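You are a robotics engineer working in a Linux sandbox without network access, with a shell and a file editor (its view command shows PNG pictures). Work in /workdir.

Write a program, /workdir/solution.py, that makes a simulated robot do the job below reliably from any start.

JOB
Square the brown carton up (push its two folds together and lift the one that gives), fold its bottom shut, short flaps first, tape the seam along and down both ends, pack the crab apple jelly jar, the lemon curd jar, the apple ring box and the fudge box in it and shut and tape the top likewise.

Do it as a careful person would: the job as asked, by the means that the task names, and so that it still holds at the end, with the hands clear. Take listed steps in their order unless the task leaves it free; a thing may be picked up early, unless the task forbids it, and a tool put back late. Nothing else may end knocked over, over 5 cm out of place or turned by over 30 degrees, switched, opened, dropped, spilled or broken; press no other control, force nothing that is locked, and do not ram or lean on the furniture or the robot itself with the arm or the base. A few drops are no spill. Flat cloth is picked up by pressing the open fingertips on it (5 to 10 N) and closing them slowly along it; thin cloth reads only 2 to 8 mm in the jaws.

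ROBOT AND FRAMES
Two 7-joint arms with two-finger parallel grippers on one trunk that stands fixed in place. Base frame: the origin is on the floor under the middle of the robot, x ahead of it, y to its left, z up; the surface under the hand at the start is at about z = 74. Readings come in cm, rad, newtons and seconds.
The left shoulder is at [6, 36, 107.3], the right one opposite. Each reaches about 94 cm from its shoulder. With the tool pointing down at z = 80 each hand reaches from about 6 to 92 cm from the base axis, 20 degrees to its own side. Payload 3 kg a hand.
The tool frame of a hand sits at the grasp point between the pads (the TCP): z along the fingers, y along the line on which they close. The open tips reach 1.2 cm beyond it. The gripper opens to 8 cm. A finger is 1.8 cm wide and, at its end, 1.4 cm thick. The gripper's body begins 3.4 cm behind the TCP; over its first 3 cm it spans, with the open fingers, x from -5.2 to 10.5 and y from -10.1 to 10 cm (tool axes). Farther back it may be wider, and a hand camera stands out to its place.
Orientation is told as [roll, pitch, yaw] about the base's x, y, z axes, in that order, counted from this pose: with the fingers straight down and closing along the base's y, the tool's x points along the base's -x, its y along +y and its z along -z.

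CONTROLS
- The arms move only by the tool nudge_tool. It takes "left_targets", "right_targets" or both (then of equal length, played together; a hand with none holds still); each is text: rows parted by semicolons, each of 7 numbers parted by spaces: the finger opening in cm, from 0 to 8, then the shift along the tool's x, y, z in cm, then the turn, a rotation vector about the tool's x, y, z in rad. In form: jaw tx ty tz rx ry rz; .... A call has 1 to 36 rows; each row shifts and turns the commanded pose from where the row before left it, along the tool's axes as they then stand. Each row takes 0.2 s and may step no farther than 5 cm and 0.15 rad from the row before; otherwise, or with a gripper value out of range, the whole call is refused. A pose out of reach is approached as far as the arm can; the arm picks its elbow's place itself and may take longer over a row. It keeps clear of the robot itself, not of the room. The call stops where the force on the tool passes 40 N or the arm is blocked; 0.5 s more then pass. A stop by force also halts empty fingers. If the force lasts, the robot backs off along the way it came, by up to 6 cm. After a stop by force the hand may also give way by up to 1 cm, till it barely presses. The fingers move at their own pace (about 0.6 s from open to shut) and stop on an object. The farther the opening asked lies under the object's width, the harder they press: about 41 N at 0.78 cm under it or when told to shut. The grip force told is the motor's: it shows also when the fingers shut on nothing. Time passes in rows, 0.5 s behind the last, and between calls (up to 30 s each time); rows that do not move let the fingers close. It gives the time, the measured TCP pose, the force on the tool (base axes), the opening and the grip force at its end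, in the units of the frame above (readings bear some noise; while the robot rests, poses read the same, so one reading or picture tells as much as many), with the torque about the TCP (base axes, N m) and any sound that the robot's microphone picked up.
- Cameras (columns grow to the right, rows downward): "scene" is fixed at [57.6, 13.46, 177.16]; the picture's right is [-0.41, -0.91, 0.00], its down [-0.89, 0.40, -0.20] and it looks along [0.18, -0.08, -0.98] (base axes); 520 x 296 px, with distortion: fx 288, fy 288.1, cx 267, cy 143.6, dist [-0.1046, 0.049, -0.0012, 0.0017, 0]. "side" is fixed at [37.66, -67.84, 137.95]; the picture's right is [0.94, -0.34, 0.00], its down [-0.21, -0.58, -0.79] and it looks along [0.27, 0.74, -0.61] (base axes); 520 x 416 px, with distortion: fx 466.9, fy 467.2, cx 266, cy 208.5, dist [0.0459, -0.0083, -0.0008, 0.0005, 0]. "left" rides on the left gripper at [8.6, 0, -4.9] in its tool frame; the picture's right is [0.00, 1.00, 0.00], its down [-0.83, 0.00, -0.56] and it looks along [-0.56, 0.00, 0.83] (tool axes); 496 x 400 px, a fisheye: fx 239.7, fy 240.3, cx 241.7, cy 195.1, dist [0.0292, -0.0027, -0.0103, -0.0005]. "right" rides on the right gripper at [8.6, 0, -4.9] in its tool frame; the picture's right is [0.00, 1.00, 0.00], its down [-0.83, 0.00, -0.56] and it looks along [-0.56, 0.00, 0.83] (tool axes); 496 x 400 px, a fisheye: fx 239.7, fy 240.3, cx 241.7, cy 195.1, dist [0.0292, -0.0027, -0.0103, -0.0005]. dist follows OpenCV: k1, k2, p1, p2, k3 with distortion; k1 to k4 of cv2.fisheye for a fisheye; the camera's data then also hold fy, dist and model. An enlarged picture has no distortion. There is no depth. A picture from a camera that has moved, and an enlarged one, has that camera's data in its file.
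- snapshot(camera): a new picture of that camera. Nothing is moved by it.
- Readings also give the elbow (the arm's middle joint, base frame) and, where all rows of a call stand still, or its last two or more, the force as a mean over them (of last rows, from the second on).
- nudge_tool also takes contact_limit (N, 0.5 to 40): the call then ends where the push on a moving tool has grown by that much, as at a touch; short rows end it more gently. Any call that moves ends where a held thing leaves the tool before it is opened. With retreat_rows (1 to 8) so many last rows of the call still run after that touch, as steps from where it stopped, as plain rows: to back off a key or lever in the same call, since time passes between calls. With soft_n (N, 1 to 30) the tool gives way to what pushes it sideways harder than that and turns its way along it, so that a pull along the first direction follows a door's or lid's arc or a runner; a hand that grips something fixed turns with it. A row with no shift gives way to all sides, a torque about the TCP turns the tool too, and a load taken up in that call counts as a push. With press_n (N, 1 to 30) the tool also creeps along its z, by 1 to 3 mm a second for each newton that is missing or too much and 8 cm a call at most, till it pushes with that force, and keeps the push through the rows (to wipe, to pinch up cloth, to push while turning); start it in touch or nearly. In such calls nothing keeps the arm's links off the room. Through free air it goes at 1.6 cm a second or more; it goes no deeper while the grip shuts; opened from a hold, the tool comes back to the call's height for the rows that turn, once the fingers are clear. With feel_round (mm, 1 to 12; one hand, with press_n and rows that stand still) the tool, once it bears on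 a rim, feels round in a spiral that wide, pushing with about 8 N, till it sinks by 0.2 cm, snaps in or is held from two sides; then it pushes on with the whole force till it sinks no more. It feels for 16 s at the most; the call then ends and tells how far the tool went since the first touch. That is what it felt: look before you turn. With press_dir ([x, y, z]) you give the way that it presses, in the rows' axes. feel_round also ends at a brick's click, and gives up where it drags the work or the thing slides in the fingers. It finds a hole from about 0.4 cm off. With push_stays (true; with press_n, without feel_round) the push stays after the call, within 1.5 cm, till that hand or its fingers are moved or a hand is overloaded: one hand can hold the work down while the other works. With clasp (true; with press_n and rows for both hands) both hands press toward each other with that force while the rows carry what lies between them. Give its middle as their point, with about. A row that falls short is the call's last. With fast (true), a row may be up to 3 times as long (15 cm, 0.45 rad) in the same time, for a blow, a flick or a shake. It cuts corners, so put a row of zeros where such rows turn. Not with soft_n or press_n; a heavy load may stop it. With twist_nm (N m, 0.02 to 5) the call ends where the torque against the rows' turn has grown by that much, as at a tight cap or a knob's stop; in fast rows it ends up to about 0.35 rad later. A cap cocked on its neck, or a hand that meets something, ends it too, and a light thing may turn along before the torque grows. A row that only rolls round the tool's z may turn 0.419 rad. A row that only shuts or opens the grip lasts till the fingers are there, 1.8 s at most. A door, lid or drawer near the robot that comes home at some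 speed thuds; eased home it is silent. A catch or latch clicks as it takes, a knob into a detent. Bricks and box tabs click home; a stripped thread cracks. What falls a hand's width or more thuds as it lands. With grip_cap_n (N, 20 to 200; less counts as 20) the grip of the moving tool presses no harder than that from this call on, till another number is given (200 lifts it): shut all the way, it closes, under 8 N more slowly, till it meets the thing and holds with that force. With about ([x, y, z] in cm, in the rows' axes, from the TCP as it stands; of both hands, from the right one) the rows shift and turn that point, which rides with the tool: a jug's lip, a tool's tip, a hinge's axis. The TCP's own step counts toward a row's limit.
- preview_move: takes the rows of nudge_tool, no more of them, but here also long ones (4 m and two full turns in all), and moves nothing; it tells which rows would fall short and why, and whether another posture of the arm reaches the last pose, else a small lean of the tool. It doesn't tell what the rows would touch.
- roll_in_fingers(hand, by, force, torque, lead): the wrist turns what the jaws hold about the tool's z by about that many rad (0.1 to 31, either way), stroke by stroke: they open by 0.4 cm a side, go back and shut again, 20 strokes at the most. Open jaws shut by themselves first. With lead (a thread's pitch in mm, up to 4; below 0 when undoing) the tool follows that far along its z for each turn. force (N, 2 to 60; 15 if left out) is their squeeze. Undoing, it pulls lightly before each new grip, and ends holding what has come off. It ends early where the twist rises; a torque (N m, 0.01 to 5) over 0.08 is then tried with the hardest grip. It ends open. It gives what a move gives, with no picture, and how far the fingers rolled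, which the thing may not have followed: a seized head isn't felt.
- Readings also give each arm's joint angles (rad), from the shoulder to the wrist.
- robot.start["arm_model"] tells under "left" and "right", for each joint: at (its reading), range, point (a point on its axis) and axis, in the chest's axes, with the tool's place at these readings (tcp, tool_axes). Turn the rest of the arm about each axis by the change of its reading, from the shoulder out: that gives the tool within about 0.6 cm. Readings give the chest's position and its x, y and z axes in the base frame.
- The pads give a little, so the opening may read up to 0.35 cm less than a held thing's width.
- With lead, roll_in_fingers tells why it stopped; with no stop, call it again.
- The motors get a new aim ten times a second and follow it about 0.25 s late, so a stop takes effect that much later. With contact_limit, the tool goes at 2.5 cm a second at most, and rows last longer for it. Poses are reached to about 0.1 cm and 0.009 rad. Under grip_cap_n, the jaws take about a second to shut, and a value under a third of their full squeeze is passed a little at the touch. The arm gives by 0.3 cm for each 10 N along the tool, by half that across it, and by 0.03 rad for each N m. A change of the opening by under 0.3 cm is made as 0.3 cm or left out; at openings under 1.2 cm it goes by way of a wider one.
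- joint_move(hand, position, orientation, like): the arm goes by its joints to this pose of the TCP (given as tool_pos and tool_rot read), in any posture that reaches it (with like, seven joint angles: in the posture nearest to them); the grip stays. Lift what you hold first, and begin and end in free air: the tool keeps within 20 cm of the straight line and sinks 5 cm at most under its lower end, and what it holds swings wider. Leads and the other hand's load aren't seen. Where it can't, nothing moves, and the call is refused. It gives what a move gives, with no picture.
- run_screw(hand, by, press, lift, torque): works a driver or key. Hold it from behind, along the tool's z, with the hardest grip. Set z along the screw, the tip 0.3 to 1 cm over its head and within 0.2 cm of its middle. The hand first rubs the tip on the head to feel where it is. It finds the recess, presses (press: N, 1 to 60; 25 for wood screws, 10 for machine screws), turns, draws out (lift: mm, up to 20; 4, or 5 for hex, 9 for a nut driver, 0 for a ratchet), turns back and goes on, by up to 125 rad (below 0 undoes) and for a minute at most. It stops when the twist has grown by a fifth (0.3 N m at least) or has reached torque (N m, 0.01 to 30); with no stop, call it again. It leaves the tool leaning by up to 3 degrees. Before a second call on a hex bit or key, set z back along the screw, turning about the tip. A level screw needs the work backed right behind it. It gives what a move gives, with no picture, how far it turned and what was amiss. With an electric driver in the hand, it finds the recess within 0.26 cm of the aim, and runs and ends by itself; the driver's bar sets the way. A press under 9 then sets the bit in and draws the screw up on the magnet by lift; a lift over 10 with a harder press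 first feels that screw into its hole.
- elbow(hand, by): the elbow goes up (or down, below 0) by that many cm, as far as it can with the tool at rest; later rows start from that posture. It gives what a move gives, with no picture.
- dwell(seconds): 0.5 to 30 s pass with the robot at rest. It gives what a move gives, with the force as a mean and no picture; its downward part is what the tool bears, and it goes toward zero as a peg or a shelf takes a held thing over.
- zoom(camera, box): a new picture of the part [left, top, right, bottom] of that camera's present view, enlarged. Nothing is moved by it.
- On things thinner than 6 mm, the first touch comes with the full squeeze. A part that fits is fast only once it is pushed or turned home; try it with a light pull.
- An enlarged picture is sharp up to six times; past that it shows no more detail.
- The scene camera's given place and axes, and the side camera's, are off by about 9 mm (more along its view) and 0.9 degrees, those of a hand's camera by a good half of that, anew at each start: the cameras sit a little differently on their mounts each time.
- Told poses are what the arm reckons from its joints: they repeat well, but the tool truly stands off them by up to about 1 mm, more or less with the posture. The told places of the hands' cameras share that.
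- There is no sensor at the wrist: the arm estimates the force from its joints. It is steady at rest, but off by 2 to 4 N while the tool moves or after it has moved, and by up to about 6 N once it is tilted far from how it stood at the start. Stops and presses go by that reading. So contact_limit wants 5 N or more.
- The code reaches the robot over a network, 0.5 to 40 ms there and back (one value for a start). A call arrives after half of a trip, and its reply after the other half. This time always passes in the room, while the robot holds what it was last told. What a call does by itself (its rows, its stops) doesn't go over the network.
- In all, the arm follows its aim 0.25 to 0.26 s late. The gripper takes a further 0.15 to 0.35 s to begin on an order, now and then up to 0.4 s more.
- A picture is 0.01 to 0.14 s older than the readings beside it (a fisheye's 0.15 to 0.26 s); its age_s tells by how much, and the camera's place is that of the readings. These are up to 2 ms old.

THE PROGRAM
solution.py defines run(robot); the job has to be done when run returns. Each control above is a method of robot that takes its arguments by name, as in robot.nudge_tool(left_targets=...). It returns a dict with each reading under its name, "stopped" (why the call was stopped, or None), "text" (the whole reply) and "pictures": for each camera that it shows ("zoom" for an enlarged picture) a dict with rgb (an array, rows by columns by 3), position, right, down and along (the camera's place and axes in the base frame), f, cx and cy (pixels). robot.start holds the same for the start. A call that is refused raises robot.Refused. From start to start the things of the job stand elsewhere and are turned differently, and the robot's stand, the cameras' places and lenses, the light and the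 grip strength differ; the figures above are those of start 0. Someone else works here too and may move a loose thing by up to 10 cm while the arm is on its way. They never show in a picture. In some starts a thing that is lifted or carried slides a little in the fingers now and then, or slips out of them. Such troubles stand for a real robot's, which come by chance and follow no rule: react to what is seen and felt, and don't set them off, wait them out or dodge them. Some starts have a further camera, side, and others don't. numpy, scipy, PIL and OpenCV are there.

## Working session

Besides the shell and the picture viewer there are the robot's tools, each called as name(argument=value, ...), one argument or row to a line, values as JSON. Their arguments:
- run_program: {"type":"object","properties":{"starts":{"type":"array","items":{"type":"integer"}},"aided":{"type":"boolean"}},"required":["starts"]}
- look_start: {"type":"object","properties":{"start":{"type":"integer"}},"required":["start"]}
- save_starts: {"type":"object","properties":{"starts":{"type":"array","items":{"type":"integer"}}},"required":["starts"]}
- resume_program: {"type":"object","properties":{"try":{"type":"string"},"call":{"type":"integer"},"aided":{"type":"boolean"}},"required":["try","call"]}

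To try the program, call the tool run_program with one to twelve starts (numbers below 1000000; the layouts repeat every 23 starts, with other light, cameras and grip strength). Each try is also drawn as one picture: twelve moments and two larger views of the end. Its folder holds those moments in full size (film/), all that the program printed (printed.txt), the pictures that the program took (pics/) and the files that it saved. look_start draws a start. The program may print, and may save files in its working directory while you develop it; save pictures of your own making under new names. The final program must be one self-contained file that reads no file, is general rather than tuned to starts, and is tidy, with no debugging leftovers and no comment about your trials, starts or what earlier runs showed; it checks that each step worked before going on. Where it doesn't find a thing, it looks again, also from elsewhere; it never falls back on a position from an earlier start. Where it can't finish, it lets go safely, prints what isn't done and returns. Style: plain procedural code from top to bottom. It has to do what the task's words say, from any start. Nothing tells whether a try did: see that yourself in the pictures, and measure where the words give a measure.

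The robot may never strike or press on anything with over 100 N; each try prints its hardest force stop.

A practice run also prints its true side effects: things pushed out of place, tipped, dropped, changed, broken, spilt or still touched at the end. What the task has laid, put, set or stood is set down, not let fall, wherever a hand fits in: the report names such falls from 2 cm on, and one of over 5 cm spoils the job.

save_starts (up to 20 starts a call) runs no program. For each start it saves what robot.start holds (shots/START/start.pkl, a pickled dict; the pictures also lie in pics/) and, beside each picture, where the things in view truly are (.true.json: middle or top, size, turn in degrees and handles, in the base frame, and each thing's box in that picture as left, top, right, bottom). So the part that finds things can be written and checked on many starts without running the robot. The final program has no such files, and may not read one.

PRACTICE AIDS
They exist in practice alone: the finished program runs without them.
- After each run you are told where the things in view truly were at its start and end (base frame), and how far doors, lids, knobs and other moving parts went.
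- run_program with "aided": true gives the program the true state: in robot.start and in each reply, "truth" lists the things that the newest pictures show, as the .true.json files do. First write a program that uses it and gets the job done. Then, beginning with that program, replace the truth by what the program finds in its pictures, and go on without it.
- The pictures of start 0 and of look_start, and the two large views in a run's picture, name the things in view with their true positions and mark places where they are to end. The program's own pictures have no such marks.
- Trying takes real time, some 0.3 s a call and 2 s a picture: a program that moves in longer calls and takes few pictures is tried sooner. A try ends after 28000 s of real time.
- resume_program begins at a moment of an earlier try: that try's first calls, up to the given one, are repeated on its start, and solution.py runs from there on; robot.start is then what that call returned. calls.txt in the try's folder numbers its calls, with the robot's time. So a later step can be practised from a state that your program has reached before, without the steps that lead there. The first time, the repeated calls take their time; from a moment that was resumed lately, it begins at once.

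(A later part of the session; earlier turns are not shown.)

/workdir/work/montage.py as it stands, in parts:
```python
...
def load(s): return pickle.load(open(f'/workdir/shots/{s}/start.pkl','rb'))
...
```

View /workdir/work/scene_m0.png

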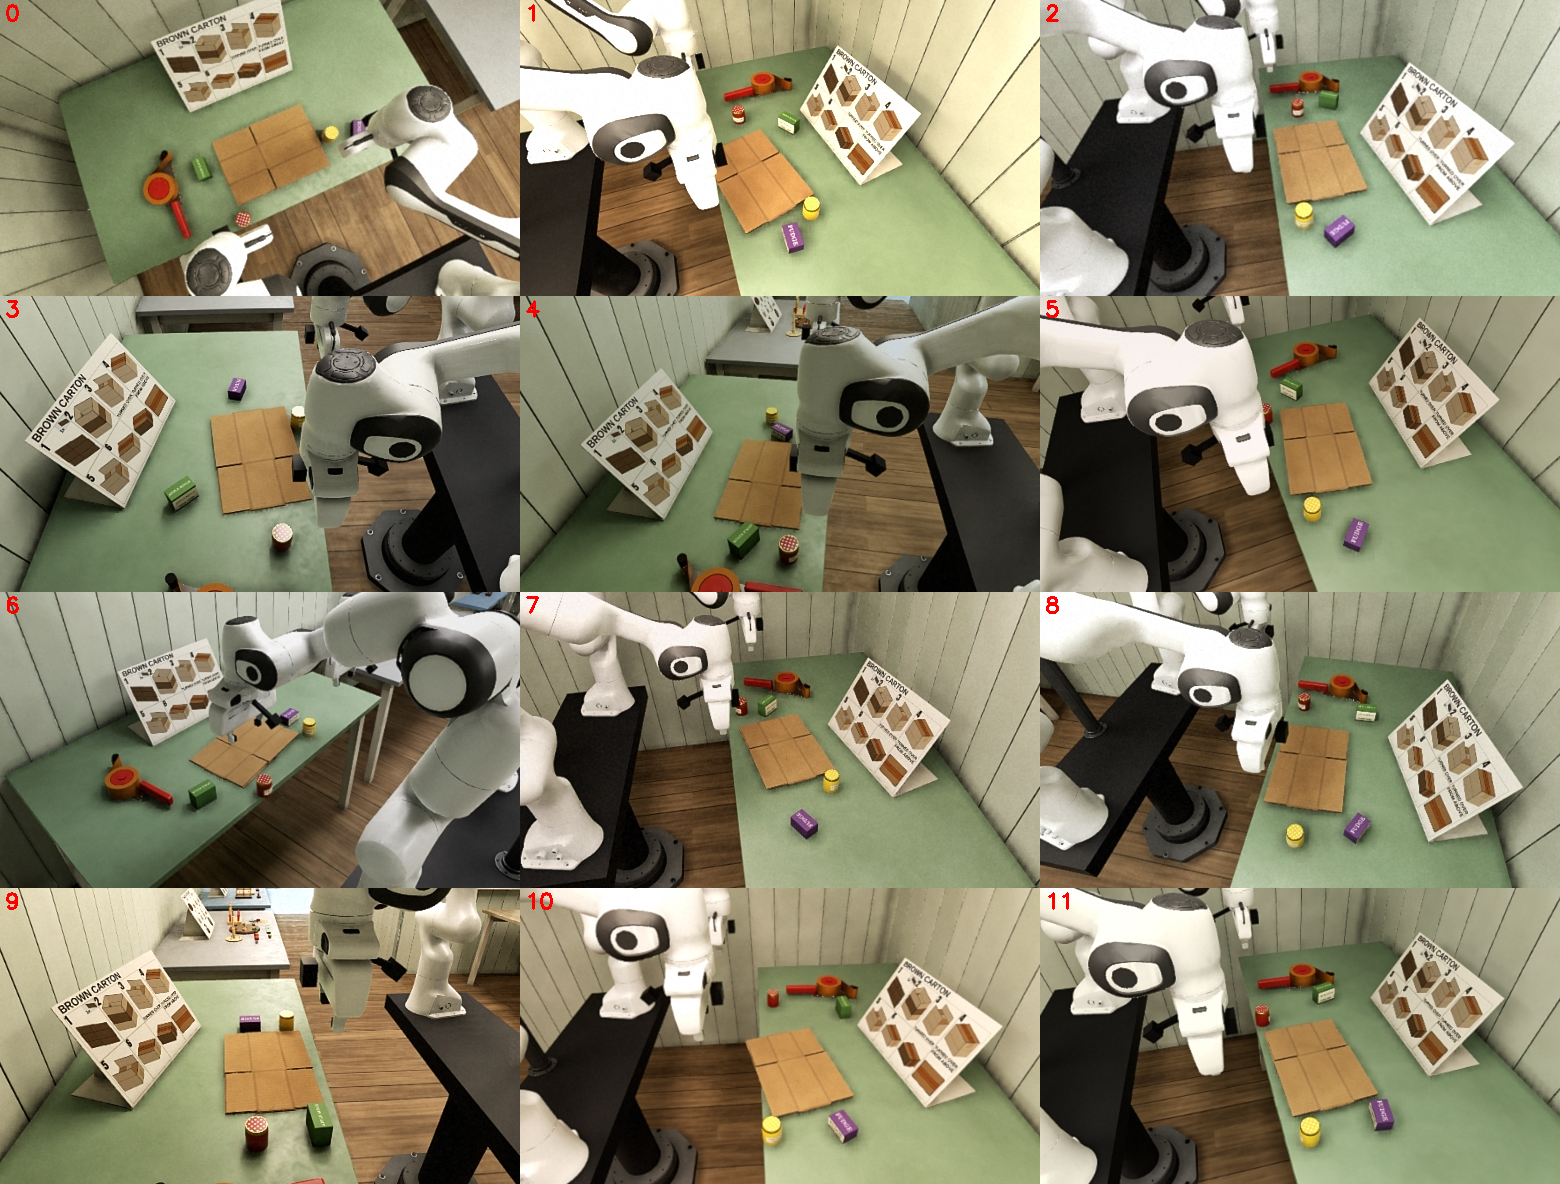

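View /workdir/work/scene_m1.png

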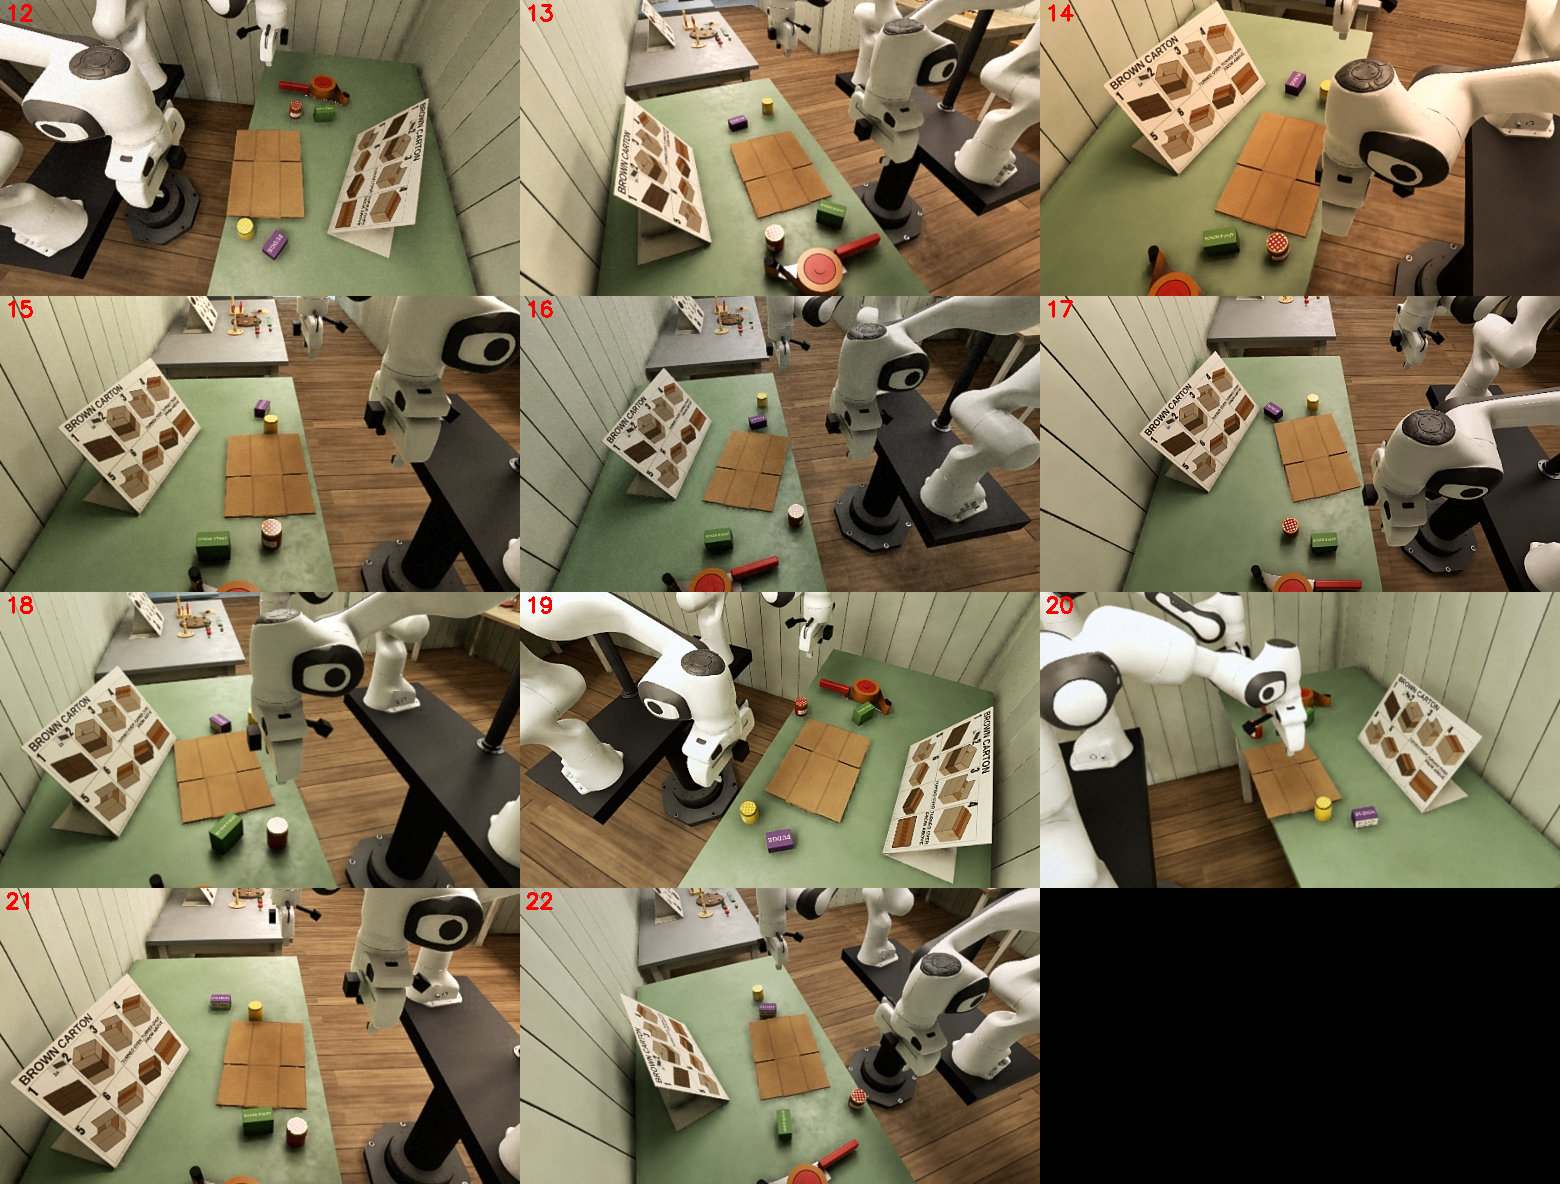

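```bash
cd /workdir; cat > work/lib.py <<'E'
import math
import numpy as np
import cv2
from scipy.spatial.transform import Rotation as Rot

DOWN = np.diag([-1.0, 1.0, -1.0])
S = {}


def unit(v):
    v = np.asarray(v, float)
    return v / np.linalg.norm(v)


def rot(axis, deg):
    return Rot.from_rotvec(unit(axis) * math.radians(deg)).as_matrix()


def frame(z, y):
    z = unit(z)
    y = np.asarray(y, float)
    y = unit(y - z * (y @ z))
    return np.column_stack([np.cross(y, z), y, z])


def rpy_to_mat(rpy):
    return Rot.from_euler('xyz', rpy).as_matrix() @ DOWN


def mat_to_rpy(m):
    return Rot.from_matrix(m @ DOWN.T).as_euler('xyz')


def note(reply):
    if 'left_tool_pos' in reply:
        S['now'] = reply
    return reply


def pose(hand):
    r = S['now']
    return np.array(r[hand + '_tool_pos'], float), rpy_to_mat(r[hand + '_tool_rot'])


def force(hand):
    return np.array(S['now'][hand + '_contact_force'], float)


def gap(hand):
    return S['now'][hand + '_finger_gap']


def setup(robot):
    S['robot'] = robot
    note(robot.start)
    S['cmd'] = {h: pose(h) for h in ('left', 'right')}
    S['jaw'] = {h: 8.0 for h in ('left', 'right')}


def rows_of(hand, poses, jaw):
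    p0, r0 = S['cmd'][hand]
    out = []
    for p, r in poses:
        t = r0.T @ (p - p0)
        w = Rot.from_matrix(r0.T @ r).as_rotvec()
        out.append('%.2f %.4f %.4f %.4f %.5f %.5f %.5f' % (jaw, *t, *w))
        p0, r0 = p, r
    return '; '.join(out)


def between(a, b, n):
    w = Rot.from_matrix(a[1].T @ b[1]).as_rotvec()
    return [(a[0] + (b[0] - a[0]) * k / n, a[1] @ Rot.from_rotvec(w * k / n).as_matrix()) for k in range(1, n + 1)]


def steps(a, b, step, turn):
    ang = Rot.from_matrix(a[1].T @ b[1]).magnitude()
    return max(1, math.ceil(np.linalg.norm(b[0] - a[0]) / step - 1e-6), math.ceil(ang / turn - 1e-6))


def follow(paths, step=3.0, turn=0.13, jaws=None, **opts):
    """paths: hand -> list of (position, orientation); played together."""
    for h, j in (jaws or {}).items():
        S['jaw'][h] = j
    dense = {h: [] for h in paths}
    last = {h: S['cmd'][h] for h in paths}
    for k in range(len(next(iter(paths.values())))):
        goal = {h: (np.asarray(paths[h][k][0], float), last[h][1] if paths[h][k][1] is None else paths[h][k][1]) for h in paths}
        n = max(steps(last[h], goal[h], step, turn) for h in paths)
        for h in paths:
            dense[h] += between(last[h], goal[h], n)
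        last = goal
    total = len(next(iter(dense.values())))
    for i in range(0, total, 36):
        args = {h + '_targets': rows_of(h, dense[h][i:i + 36], S['jaw'][h]) for h in paths}
        r = note(S['robot'].nudge_tool(**args, **opts))
        for h in paths:
            S['cmd'][h] = dense[h][i:i + 36][-1]
        if r['stopped'] or any(k in opts for k in ('press_n', 'soft_n')):
            for h in paths:
                S['cmd'][h] = pose(h)
        if r['stopped']:
            break
    return r


def go(hand, p=None, r=None, jaw=None, **opts):
    p = S['cmd'][hand][0] if p is None else p
    return follow({hand: [(p, r)]}, jaws=None if jaw is None else {hand: jaw}, **opts)


def jump(hand, p, r, like=None):
    kw = {} if like is None else {'like': [float(v) for v in like]}
    rep = note(S['robot'].joint_move(hand=hand, position=[float(v) for v in p], orientation=[float(v) for v in mat_to_rpy(r)], **kw))
    S['cmd'][hand] = pose(hand)
    return rep


def snap(cam):
    return S['robot'].snapshot(camera=cam)['pictures'][cam]


def zoom(cam, box):
    return S['robot'].zoom(camera=cam, box=[int(v) for v in box])['pictures']['zoom']


def project(pic, pts):
    pts = np.asarray(pts, float)
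    c = (pts.reshape(-1, 3) - pic['position']) @ np.array([pic['right'], pic['down'], pic['along']]).T
    d = pic.get('dist')
    if pic.get('model') == 'fisheye':
        r = np.hypot(c[:, 0], c[:, 1]) + 1e-9
        t = np.arctan2(r, c[:, 2])
        k = t * (1 + d[0] * t**2 + d[1] * t**4 + d[2] * t**6 + d[3] * t**8) / r
        x, y = c[:, 0] * k, c[:, 1] * k
    else:
        x, y = c[:, 0] / c[:, 2], c[:, 1] / c[:, 2]
        if d is not None:
            q = x * x + y * y
            k = 1 + d[0] * q + d[1] * q * q + d[4] * q**3
            x, y = x * k + 2 * d[2] * x * y + d[3] * (q + 2 * x * x), y * k + d[2] * (q + 2 * y * y) + 2 * d[3] * x * y
    return np.column_stack([pic['f'] * x + pic['cx'], pic.get('fy', pic['f']) * y + pic['cy']]).reshape(pts.shape[:-1] + (2,))
E
cat > work/dbg.py <<'E'


from PIL import Image
import pickle
def save(name, pic):
    Image.fromarray(pic['rgb']).save(name + '.png')
    pickle.dump(pic, open(name + '.pkl', 'wb'))
def show(tag=''):
    r = S['now']
    print(tag, 't', r['time'], 'stopped', r.get('stopped'))
    for h in ('left', 'right'):
        print('   ', h, r[h+'_tool_pos'], r[h+'_tool_rot'], 'F', r[h+'_contact_force'], 'M', r[h+'_moment'], 'gap', r[h+'_finger_gap'], r[h+'_grip_force'], 'q', r[h+'_joint angles'])
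def zoom_at(cam, pic, p, half, name):
    u, v = project(pic, p)
    H, W = pic['rgb'].shape[:2]
    b = [max(0,u-half), max(0,v-half*0.8), min(W,u+half), min(H,v+half*0.8)]
    z = zoom(cam, b); save(name, z); return z
E
cat > work/e1.py <<'E'


def run(robot):
    setup(robot)
    save('card', zoom('scene', [140, 0, 310, 115]))
    r = go('left', [65, 44, 98])
    print(r['text'], list(r['pictures']), list(r))
    p = snap('left'); save('gun_top', p)
    zoom_at('left', p, [74, 44, 78], 150, 'gun_top_z')
    zoom_at('left', p, [84, 46, 78], 50, 'gun_head_z')
    r = go('right', [78, -8, 100], rot([0,1,0], -20) @ DOWN)
    show()
    p = snap('right'); save('card2', p)
    zoom_at('right', p, [103, -5, 88], 170, 'card2_z')
E
cat > work/mk.sh <<'E'
#!/bin/bash
cd /workdir/work; cat lib.py dbg.py "$@" > ../solution.py
E
chmod +x work/mk.sh; work/mk.sh e1.py
```

```text
(no output)
```

run_program(
  starts=[0],
  aided=true,
)

```text
start 0: the program ran to its end; ended at 5 s after 8 calls; force stops 0; side effects: none; picture: runs/003_start0/film.png
truly, at the start (base frame, cm): crab apple jelly jar middle [55.9, 22.4, 77.1], turned -130.0 degrees; brown carton inside top [68.8, 12.5, 81.8], turned -90.0 degrees; lemon curd jar middle [70.3, -16.9, 77.1], turned 107.0 degrees; apple ring box middle [77.2, 29.0, 77.0], turned 180.0 degrees; fudge box middle [67.6, -27.2, 76.0], turned -27.0 degrees; brown carton right bottom flap middle [64.8, -5.5, 74.4], turned to -0.0 degrees (shut 90.0, open 0.0); brown carton back bottom flap middle [64.4, -2.5, 75.1], turned to 0.0 degrees (shut 90.0, open 0.0); brown carton left bottom flap middle [64.8, 15.5, 74.8], turned to 0.0 degrees (shut 90.0, open 0.0); brown carton front bottom flap middle [64.4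, 12.5, 74.2], turned to 0.0 degrees (shut 90.0, open 0.0); brown carton back wall middle [73.0, -2.5, 75.1], turned to 178.0 degrees (shut 90.0, open 0.0); brown carton left wall middle [73.0, 15.5, 74.8], turned to 2.0 degrees (shut 90.0, open 0.0); brown carton right top flap middle [81.2, -5.5, 74.4], turned to -0.0 degrees (shut 90.0, open 0.0); brown carton back top flap middle [81.6, -2.5, 75.1], turned to 0.0 degrees (shut 90.0, open 0.0); red tape gun middle [72.9, 43.8, 76.9], turned 0.0 degrees; brown carton left top flap middle [81.2, 15.5, 74.8], turned to 0.0 degrees (shut 90.0, open 0.0); brown carton front top flap middle [81.6, 12.5, 74.2], turned to 0.0 degrees (shut 90.0, open 0.0)
truly, at the end (base frame, cm): brown carton middle [73.0, 12.5, 74.2], turned -90.0 degrees; crab apple jelly jar middle [55.9, 22.4, 77.1], turned -130.0 degrees; brown carton inside top [68.8, 12.5, 81.8], turned -90.0 degrees; lemon curd jar middle [70.3, -16.9, 77.1], turned 107.0 degrees; apple ring box middle [77.2, 29.0, 77.0], turned 180.0 degrees; fudge box middle [67.6, -27.2, 76.0], turned -27.0 degrees; red tape gun middle [72.9, 43.8, 76.9], turned 0.0 degrees; brown carton back top flap middle [81.6, -2.5, 75.1], turned to 0.0 degrees (shut 90.0, open 0.0); brown carton right top flap middle [81.2, -5.5, 74.4], turned to -0.0 degrees (shut 90.0, open 0.0); brown carton back wall middle [73.0, -2.5, 75.1], turned to 178.0 degrees (shut 90.0, open 0.0); brown carton right bottom flap middle [64.8, -5.5, 74.4], turned to -0.0 degrees (shut 90.0, open 0.0); brown carton back bottom flap middle [64.4, -2.5, 75.1], turned to 0.0 degrees (shut 90.0, open 0.0); brown carton front top flap middle [81.6, 12.5, 74.2], turned to 0.0 degrees (shut 90.0, open 0.0); brown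 carton left top flap middle [81.2, 15.5, 74.8], turned to 0.0 degrees (shut 90.0, open 0.0); brown carton left wall middle [73.0, 15.5, 74.8], turned to 2.0 degrees (shut 90.0, open 0.0); brown carton front bottom flap middle [64.4, 12.5, 74.2], turned to 0.0 degrees (shut 90.0, open 0.0)
truly, parts that move: brown carton right bottom flap turns from 90 (shut) to 0 (open) degrees: -0 at the start, -0 to -0 on the way, -0 at the end; brown carton back bottom flap turns from 90 (shut) to 0 (open) degrees: 0 at the start, 0 to 0 on the way, 0 at the end; brown carton left bottom flap turns from 90 (shut) to 0 (open) degrees: 0 at the start, 0 to 0 on the way, 0 at the end; brown carton front bottom flap turns from 90 (shut) to 0 (open) degrees: 0 at the start, 0 to 0 on the way, 0 at the end; brown carton back wall turns from 90 (shut) to 0 (open) degrees: 178 at the start, 178 to 178 on the way, 178 at the end; brown carton left wall turns from 90 (shut) to 0 (open) degrees: 2 at the start, 2 to 2 on the way, 2 at the end; brown carton right top flap turns from 90 (shut) to 0 (open) degrees: -0 at the start, -0 to -0 on the way, -0 at the end; brown carton back top flap turns from 90 (shut) to 0 (open) degrees: 0 at the start, 0 to 0 on the way, 0 at the end
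time: 2.5
left_tool_pos: [64.95, 44.06, 98.04]
left_tool_rot: [-0.002, 0.002, -0.002]
left_contact_force: [-0.3, -1.1, 0.3]
left_moment: [0.04, -0.07, -0.19]
left_finger_gap: 8.0
left_grip_force: 0.2
left_joint angles: [-0.058, 0.239, -0.082, 2.0, 0.026, 0.904, -0.155]
left_elbow: [21.41, 37.62, 136.1]
right_tool_pos: [61.2, -17.82, 104.4]
right_tool_rot: [0.002, -0.002, -0.004]
right_contact_force: [-0.1, -0.8, -0.9]
right_moment: [0.12, -0.05, -0.13]
right_finger_gap: 8.0
right_grip_force: 0.1
right_joint angles: [0.22, 0.124, 0.103, 1.983, -0.014, 1.033, 0.332]
right_elbow: [17.59, -32.52, 137.6]
left joints allow a turn about the tool's z of: [3.491, -2.269]
chest position: [-0.01, -0.01, 107.31]
chest axes: [[1.0, 0.0, 0.0001], [0.0, 1.0, 0.0001], [-0.0001, -0.0001, 1.0]] [] ['stopped', 'text', 'time', 'left_tool_pos', 'left_tool_rot', 'left_contact_force', 'left_moment', 'left_finger_gap', 'left_grip_force', 'left_joint angles', 'left_elbow', 'right_tool_pos', 'right_tool_rot', 'right_contact_force', 'right_moment', 'right_finger_gap', 'right_grip_force', 'right_joint angles', 'right_elbow', "left joints allow a turn about the tool's z of", 'chest position', 'chest axes', 'truth', 'pictures']
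 t 5.1 stopped None
    left [64.96, 44.03, 98.03] [0.0, -0.002, -0.002] F [-0.5, -0.8, 0.2] M [-0.05, -0.04, 0.08] gap 8.0 0.0 q [-0.058, 0.237, -0.082, 2.002, 0.024, 0.901, -0.154]
    right [78.01, -7.88, 99.99] [-0.002, -0.347, -0.003] F [0.6, -0.4, 0.6] M [-0.02, 0.14, -0.06] gap 8.0 0.1 q [0.351, 0.614, 0.051, 1.466, -0.237, 0.752, 0.541]
```

```bash
cd /workdir; ls -R runs | head -60; cat runs/003_start0/calls.txt | cut -c1-300
```

```text
runs:
003_start0

runs/003_start0:
calls.txt
card.pkl
card.png
card2.pkl
card2.png
card2_z.pkl
card2_z.png
film
film.png
gun_head_z.pkl
gun_head_z.png
gun_top.pkl
gun_top.png
gun_top_z.pkl
gun_top_z.png
pics
printed.txt
solution.py

runs/003_start0/film:
00_0s.png
01_0s.png
02_0s.png
03_5s.png
04_5s.png
05_5s.png
06_5s.png
07_5s.png
08_5s.png
09_5s.png
10_5s.png
11_5s.png

runs/003_start0/pics:
000_left.json
000_left.png
000_right.json
000_right.png
000_scene.json
000_scene.png
000_side.json
000_side.png
001_zoom.json
001_zoom.png
003_left.json
003_left.png
004_zoom.json
004_zoom.png
005_zoom.json
005_zoom.png
008_right.json
008_right.png
009_zoom.json
009_zoom.png
1 0.1 s zoom
2 2.5 s nudge_tool
3 2.6 s snapshot
4 2.8 s zoom
5 3.0 s zoom
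6 5.1 s nudge_tool
7 5.2 s snapshot
8 5.4 s zoom
```

View /workdir/runs/003_start0/card2_z.png

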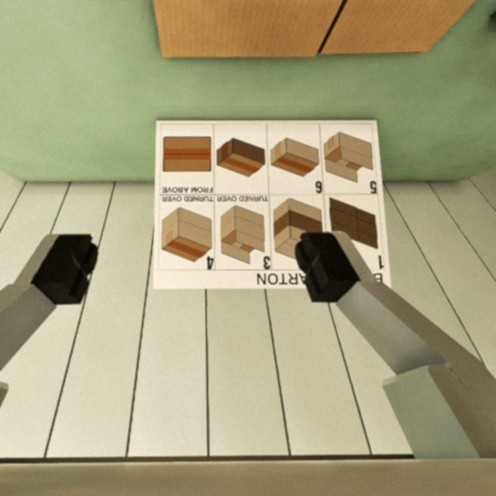

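View /workdir/runs/003_start0/gun_top_z.png

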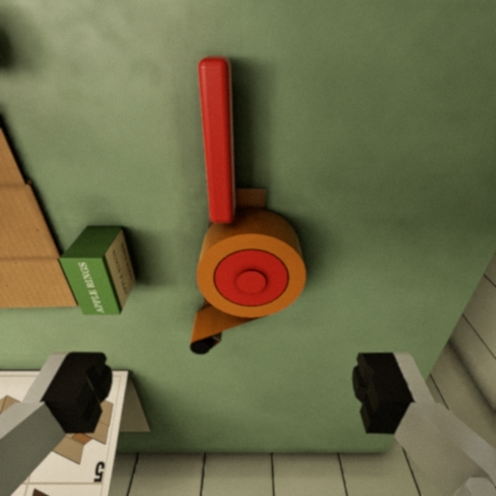

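View /workdir/runs/003_start0/gun_head_z.png

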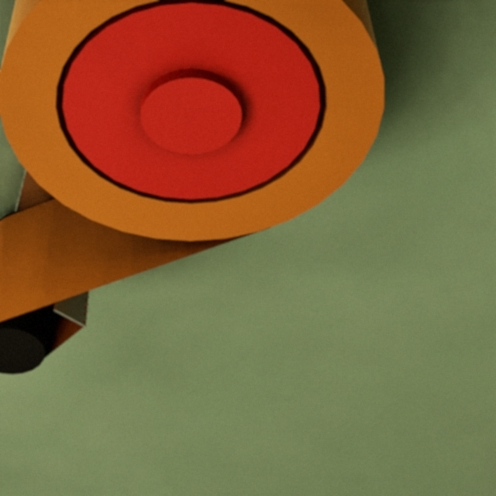

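View /workdir/runs/003_start0/card.png

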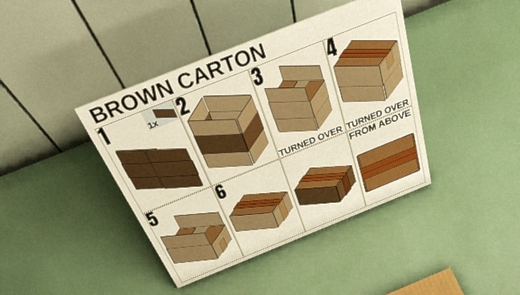

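```bash
cd /workdir; cat > work/e1.py <<'E'


def run(robot):
    setup(robot)
    # straight-down view over the head
    go('left', [80, 42, 98], rot([0,1,0], 25) @ DOWN)
    go('left', [89, 42, 95])
    show()
    p = snap('left'); save('g1', p)
    zoom_at('left', p, [82, 43, 77], 130, 'g1z')
    zoom_at('left', p, [86, 41, 77], 55, 'g1zz')
    go('left', [80, 42, 98], DOWN)
    go('left', [80, 34, 90], rot([0,0,1], 70) @ DOWN)
    show()
    p = snap('left'); save('g2', p)
    zoom_at('left', p, [82, 43, 77], 110, 'g2z')
    go('left', [80, 42, 98], DOWN)
    go('left', [83, 50, 90], rot([0,0,1], -100) @ DOWN)
    show()
    p = snap('left'); save('g3', p)
    zoom_at('left', p, [84, 43, 77], 110, 'g3z')
    go('left', [75, 45, 98], rot([0,0,1], -50) @ DOWN)
    go('left', [62, 48, 90], rot([0,0,1], -70) @ DOWN)
    p = snap('left'); save('g4', p)
    zoom_at('left', p, [68, 43, 77], 150, 'g4z')
    p = snap('side'); save('s', p)
    zoom_at('side', p, [103, 5, 85], 80, 'card3')
E
work/mk.sh e1.py
cat > work/tile.py <<'E'
import sys,numpy as np,cv2
from PIL import Image
out,cols,h=sys.argv[1],int(sys.argv[2]),int(sys.argv[3])
ims=[np.array(Image.open(f).convert('RGB')) for f in sys.argv[4:]]
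ims=[cv2.resize(i,(int(i.shape[1]*h/i.shape[0]),h),interpolation=cv2.INTER_AREA if h<i.shape[0] else cv2.INTER_CUBIC) for i in ims]
w=max(i.shape[1] for i in ims)
ims=[np.pad(i,((0,0),(0,w-i.shape[1]),(0,0))) for i in ims]
for i,f in zip(ims,sys.argv[4:]): cv2.putText(i,f.split('/')[-1][:-4],(3,14),0,0.5,(0,255,255),1)
while len(ims)%cols: ims.append(np.zeros_like(ims[0]))
Image.fromarray(np.vstack([np.hstack(ims[i:i+cols]) for i in range(0,len(ims),cols)])).save(out)
E
```

```text
(no output)
```

run_program(
  starts=[0],
)

```text
start 0: the program ran to its end; ended at 20 s after 19 calls; force stops 0; side effects: none; picture: runs/004_start0/film.png
truly, at the start (base frame, cm): crab apple jelly jar middle [55.9, 22.4, 77.1], turned -130.0 degrees; brown carton inside top [68.8, 12.5, 81.8], turned -90.0 degrees; lemon curd jar middle [70.3, -16.9, 77.1], turned 107.0 degrees; apple ring box middle [77.2, 29.0, 77.0], turned 180.0 degrees; fudge box middle [67.6, -27.2, 76.0], turned -27.0 degrees; brown carton right bottom flap middle [64.8, -5.5, 74.4], turned to -0.0 degrees (shut 90.0, open 0.0); brown carton back bottom flap middle [64.4, -2.5, 75.1], turned to 0.0 degrees (shut 90.0, open 0.0); brown carton left bottom flap middle [64.8, 15.5, 74.8], turned to 0.0 degrees (shut 90.0, open 0.0); brown carton front bottom flap middle [64.4, 12.5, 74.2], turned to 0.0 degrees (shut 90.0, open 0.0); brown carton back wall middle [73.0, -2.5, 75.1], turned to 178.0 degrees (shut 90.0, open 0.0); brown carton left wall middle [73.0, 15.5, 74.8], turned to 2.0 degrees (shut 90.0, open 0.0); brown carton right top flap middle [81.2, -5.5, 74.4], turned to -0.0 degrees (shut 90.0, open 0.0); brown carton back top flap middle [81.6, -2.5, 75.1],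 turned to 0.0 degrees (shut 90.0, open 0.0); red tape gun middle [72.9, 43.8, 76.9], turned 0.0 degrees; brown carton left top flap middle [81.2, 15.5, 74.8], turned to 0.0 degrees (shut 90.0, open 0.0); brown carton front top flap middle [81.6, 12.5, 74.2], turned to 0.0 degrees (shut 90.0, open 0.0)
truly, at the end (base frame, cm): brown carton middle [73.0, 12.5, 74.2], turned -90.0 degrees; crab apple jelly jar middle [55.9, 22.4, 77.1], turned -130.0 degrees; brown carton inside top [68.8, 12.5, 81.8], turned -90.0 degrees; lemon curd jar middle [70.3, -16.9, 77.1], turned 107.0 degrees; apple ring box middle [77.2, 29.0, 77.0], turned 180.0 degrees; fudge box middle [67.6, -27.2, 76.0], turned -27.0 degrees; red tape gun middle [72.9, 43.8, 76.9], turned 0.0 degrees; brown carton right bottom flap middle [64.8, -5.5, 74.4], turned to -0.0 degrees (shut 90.0, open 0.0); brown carton back bottom flap middle [64.4, -2.5, 75.1], turned to 0.0 degrees (shut 90.0, open 0.0); brown carton back wall middle [73.0, -2.5, 75.1], turned to 178.0 degrees (shut 90.0, open 0.0); brown carton right top flap middle [81.2, -5.5, 74.4], turned to -0.0 degrees (shut 90.0, open 0.0); brown carton left bottom flap middle [64.8, 15.5, 74.8], turned to 0.0 degrees (shut 90.0, open 0.0); brown carton back top flap middle [81.6, -2.5, 75.1], turned to 0.0 degrees (shut 90.0, open 0.0); brown carton front bottom flap middle [64.4, 12.5, 74.2], turned to 0.0 degrees (shut 90.0, open 0.0); brown carton left wall middle [73.0, 15.5, 74.8], turned to 2.0 degrees (shut 90.0, open 0.0)
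truly, parts that move: brown carton right bottom flap turns from 90 (shut) to 0 (open) degrees: -0 at the start, -0 to -0 on the way, -0 at the end; brown carton back bottom flap turns from 90 (shut) to 0 (open) degrees: 0 at the start, 0 to 0 on the way, 0 at the end; brown carton left bottom flap turns from 90 (shut) to 0 (open) degrees: 0 at the start, 0 to 0 on the way, 0 at the end; brown carton front bottom flap turns from 90 (shut) to 0 (open) degrees: 0 at the start, 0 to 0 on the way, 0 at the end; brown carton back wall turns from 90 (shut) to 0 (open) degrees: 178 at the start, 178 to 178 on the way, 178 at the end; brown carton left wall turns from 90 (shut) to 0 (open) degrees: 2 at the start, 2 to 2 on the way, 2 at the end; brown carton right top flap turns from 90 (shut) to 0 (open) degrees: -0 at the start, -0 to -0 on the way, -0 at the end; brown carton back top flap turns from 90 (shut) to 0 (open) degrees: 0 at the start, 0 to 0 on the way, 0 at the end
 t 3.8 stopped None
    left [76.83, 40.15, 98.69] [-0.002, 0.386, -0.002] F [0.5, 0.4, 1.2] M [0.06, 0.0, 0.08] gap 8.0 0.1 q [-0.04, 1.1, -0.038, 0.508, 0.012, 1.92, -0.065]
    right [61.21, -17.8, 104.4] [0.002, 0.0, -0.006] F [-0.6, 0.1, -1.6] M [0.06, -0.16, -0.16] gap 8.0 0.1 q [0.22, 0.126, 0.103, 1.983, -0.014, 1.033, 0.332]
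 t 8.9 stopped None
    left [68.08, 32.17, 93.29] [-0.051, -0.023, 1.229] F [-0.9, -0.3, 1.1] M [0.06, -0.05, -0.1] gap 8.0 0.1 q [0.204, 0.361, -0.148, 1.974, 0.065, 0.756, 1.248]
    right [61.23, -17.77, 104.41] [0.002, 0.0, -0.004] F [0.9, 0.6, 0.3] M [-0.02, 0.06, -0.13] gap 8.0 0.1 q [0.22, 0.126, 0.103, 1.983, -0.014, 1.033, 0.332]
 t 15.2 stopped None
    left [71.0, 48.13, 93.48] [0.049, 0.007, -1.751] F [0.4, 0.1, 0.4] M [0.05, -0.06, -0.03] gap 8.0 0.0 q [-0.328, 0.469, 0.157, 1.799, -0.08, 0.833, -1.887]
    right [61.23, -17.79, 104.4] [0.002, 0.0, -0.004] F [0.5, 0.7, 0.5] M [0.01, 0.12, -0.14] gap 8.0 0.0 q [0.22, 0.126, 0.103, 1.983, -0.014, 1.033, 0.332]
```

```bash
cd /workdir/runs/004_start0; python3 ../../work/tile.py /workdir/work/t.png 3 496 g1z.png g1zz.png g2z.png g3z.png g4z.png card3.png
```

```text
(no output)
```

View /workdir/work/t.png

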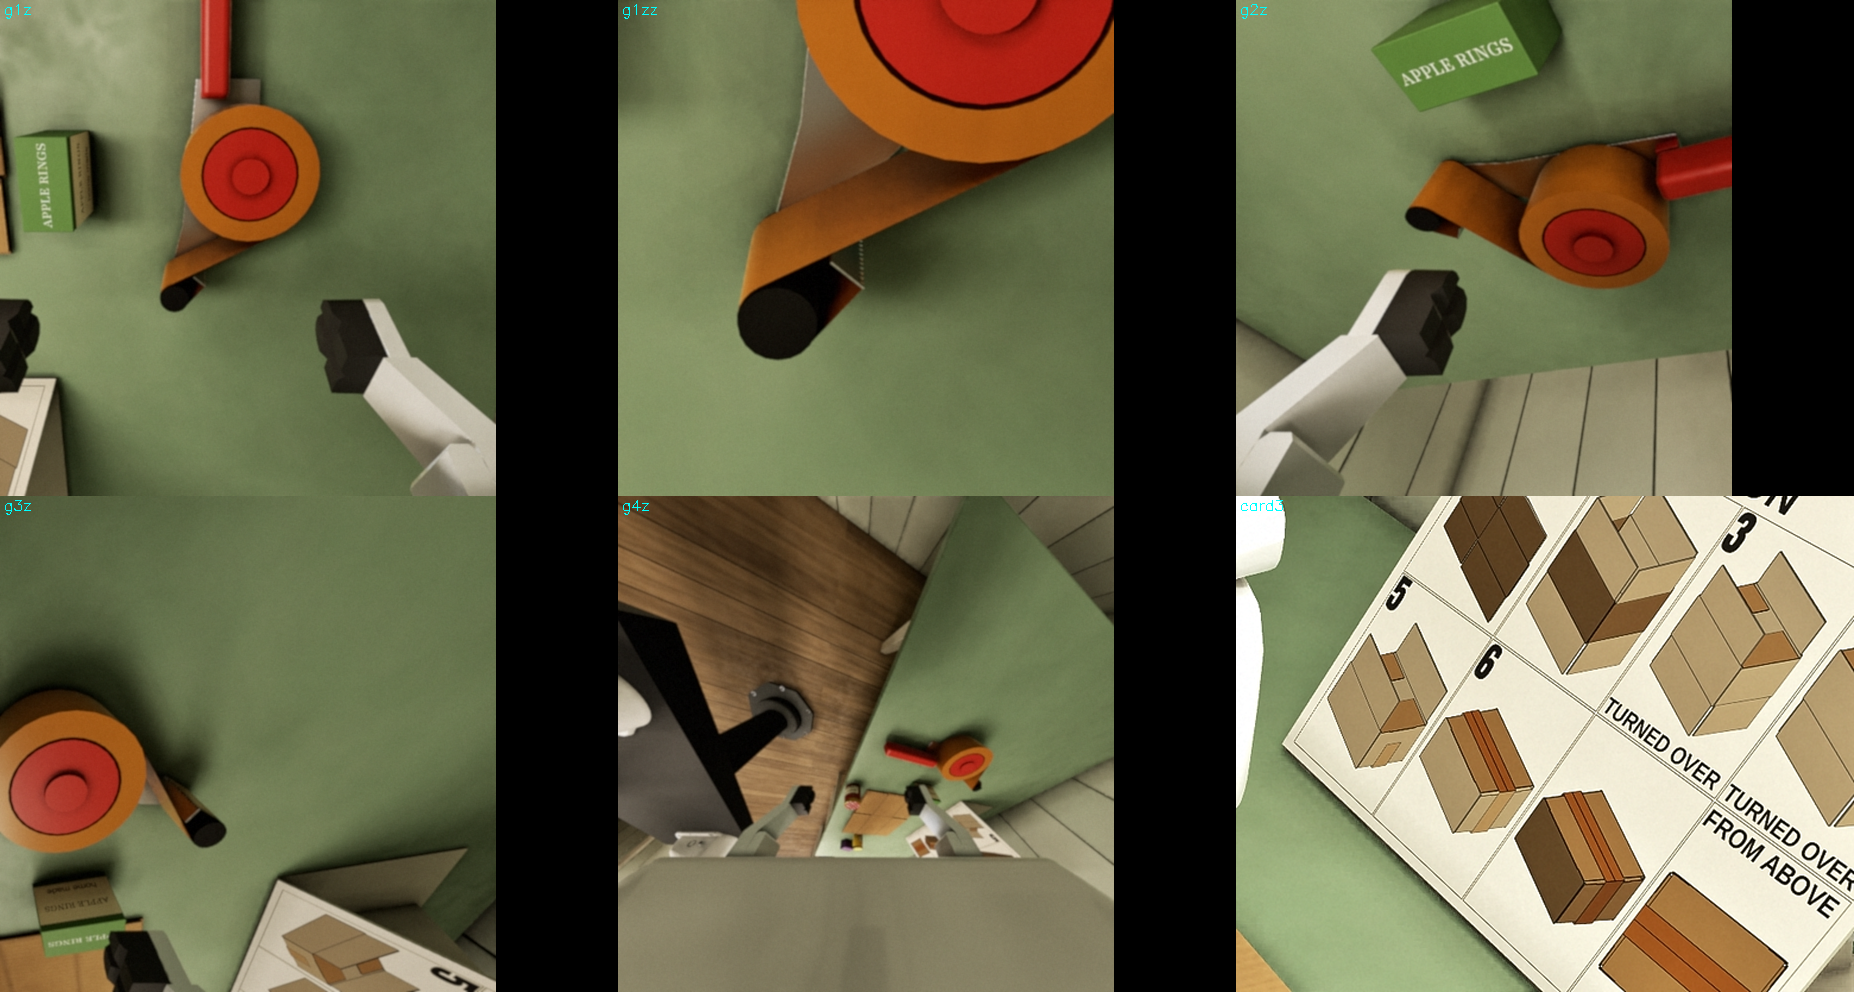

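```bash
cd /workdir/work; cat > ortho.py <<'E'
import pickle,sys
from lib import *
from PIL import Image
def ortho(pic,z,x0,x1,y0,y1,s=40,grid=1):
    xs=np.arange(x0,x1,1/s); ys=np.arange(y1,y0,-1/s)
    X,Y=np.meshgrid(xs,ys)
    uv=project(pic,np.dstack([X,Y,np.full_like(X,z)])).astype(np.float32)
    im=cv2.remap(pic['rgb'],uv[...,0],uv[...,1],cv2.INTER_CUBIC)
    o=im.copy()
    for x in np.arange(math.ceil(x0),x1,grid):
        cv2.line(o,(int((x-x0)*s),0),(int((x-x0)*s),im.shape[0]),(0,255,255),1)
    for y in np.arange(math.ceil(y0),y1,grid):
        cv2.line(o,(0,int((y1-y)*s)),(im.shape[1],int((y1-y)*s)),(0,255,255),1)
    im=cv2.addWeighted(im,0.75,o,0.25,0)
    for x in np.arange(math.ceil(x0),x1,grid*2): cv2.putText(im,str(int(x)),(int((x-x0)*s)+2,12),0,0.4,(255,255,255),1)
    for y in np.arange(math.ceil(y0),y1,grid*2): cv2.putText(im,str(int(y)),(2,int((y1-y)*s)-2),0,0.4,(255,255,255),1)
    return im
def L(f): return pickle.load(open(f,'rb'))
E
python3 - <<'E'
from ortho import *
a=ortho(L('../runs/004_start0/g1z.pkl'),79.4,66,91,36,52,28)
b=ortho(L('../runs/004_start0/g1z.pkl'),74.2,66,91,36,52,28)
c=ortho(L('../runs/004_start0/g1zz.pkl'),79.4,82,90,36.5,43.5,64)
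d=ortho(L('../runs/003_start0/gun_top_z.pkl'),78.3,55,86.7,36,52,28)
Image.fromarray(np.vstack([np.hstack([a,b])[:,:1399],np.hstack([c,d])[:,:1399]])).save('t.png')
E
```

```text
(no output)
```

View /workdir/work/t.png

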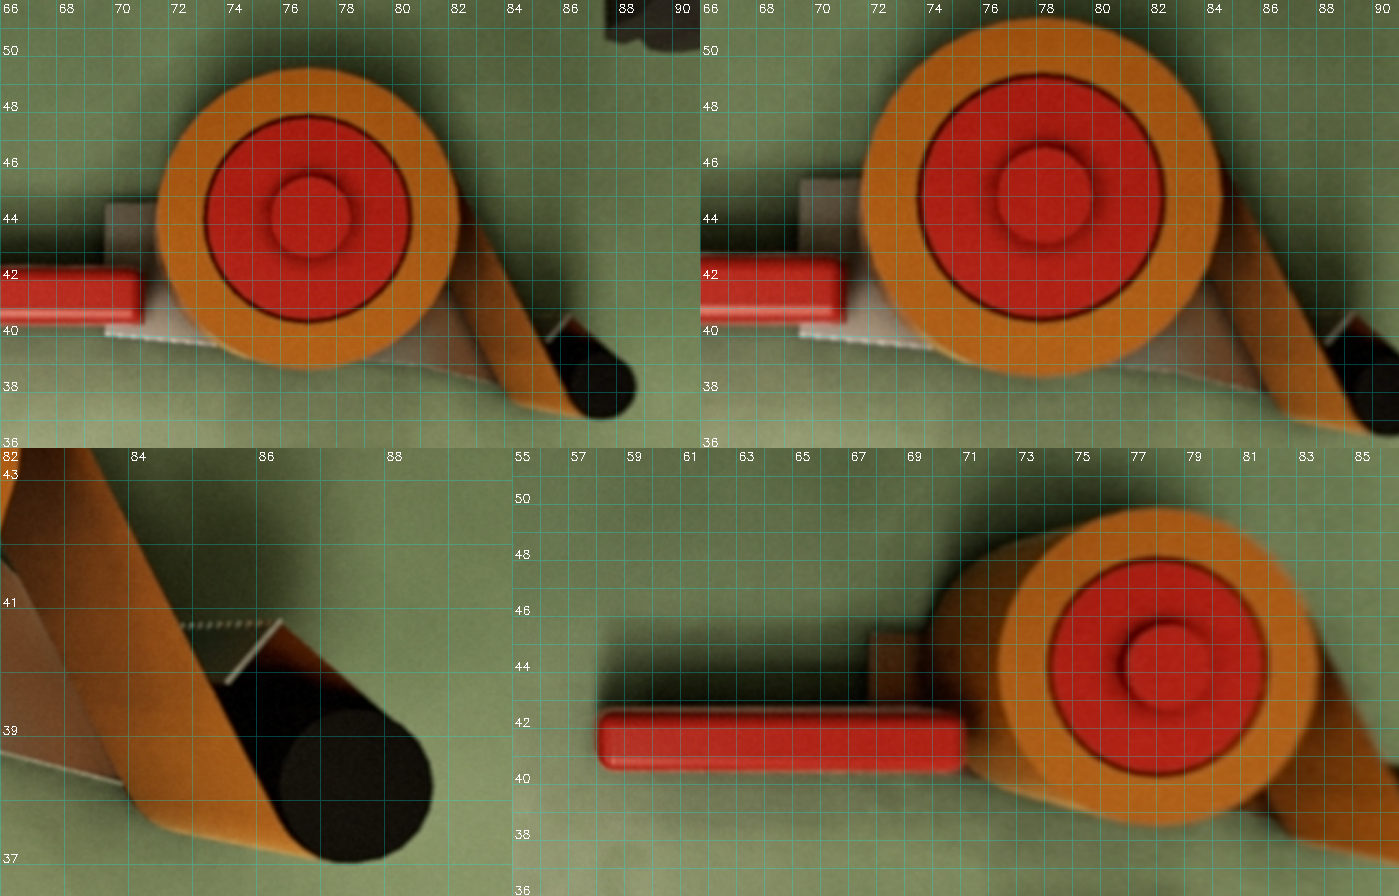

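```bash
cd /workdir; cat > work/e1.py <<'E'


def run(robot):
    setup(robot)
    go('left', [45, 45, 110])
    c = np.array([62., 5., 112.])
    # tool along +y, seen by the scene camera from above
    for i, y in enumerate(([1,0,0], [0,0,1], [-1,0,0], [0,0,-1])):
        R = frame([0.3, 1, 0], y)
        try:
            r = jump('right', c, R)
        except robot.Refused as e:
            print('refused', e); continue
        show()
        go('right', jaw=8 if i < 2 else 0)
        p = snap('scene')
        z = zoom_at('scene', p, c - 9 * R[:, 2], 75, 'h%d' % i)
        pickle.dump(pose('right'), open('hp%d.pkl' % i, 'wb'))
    print(robot.preview_move(right_targets='8 30 0 0 0 0 0; 8 0 0 60 0 0 0'))
E
work/mk.sh e1.py
```

```text
(no output)
```

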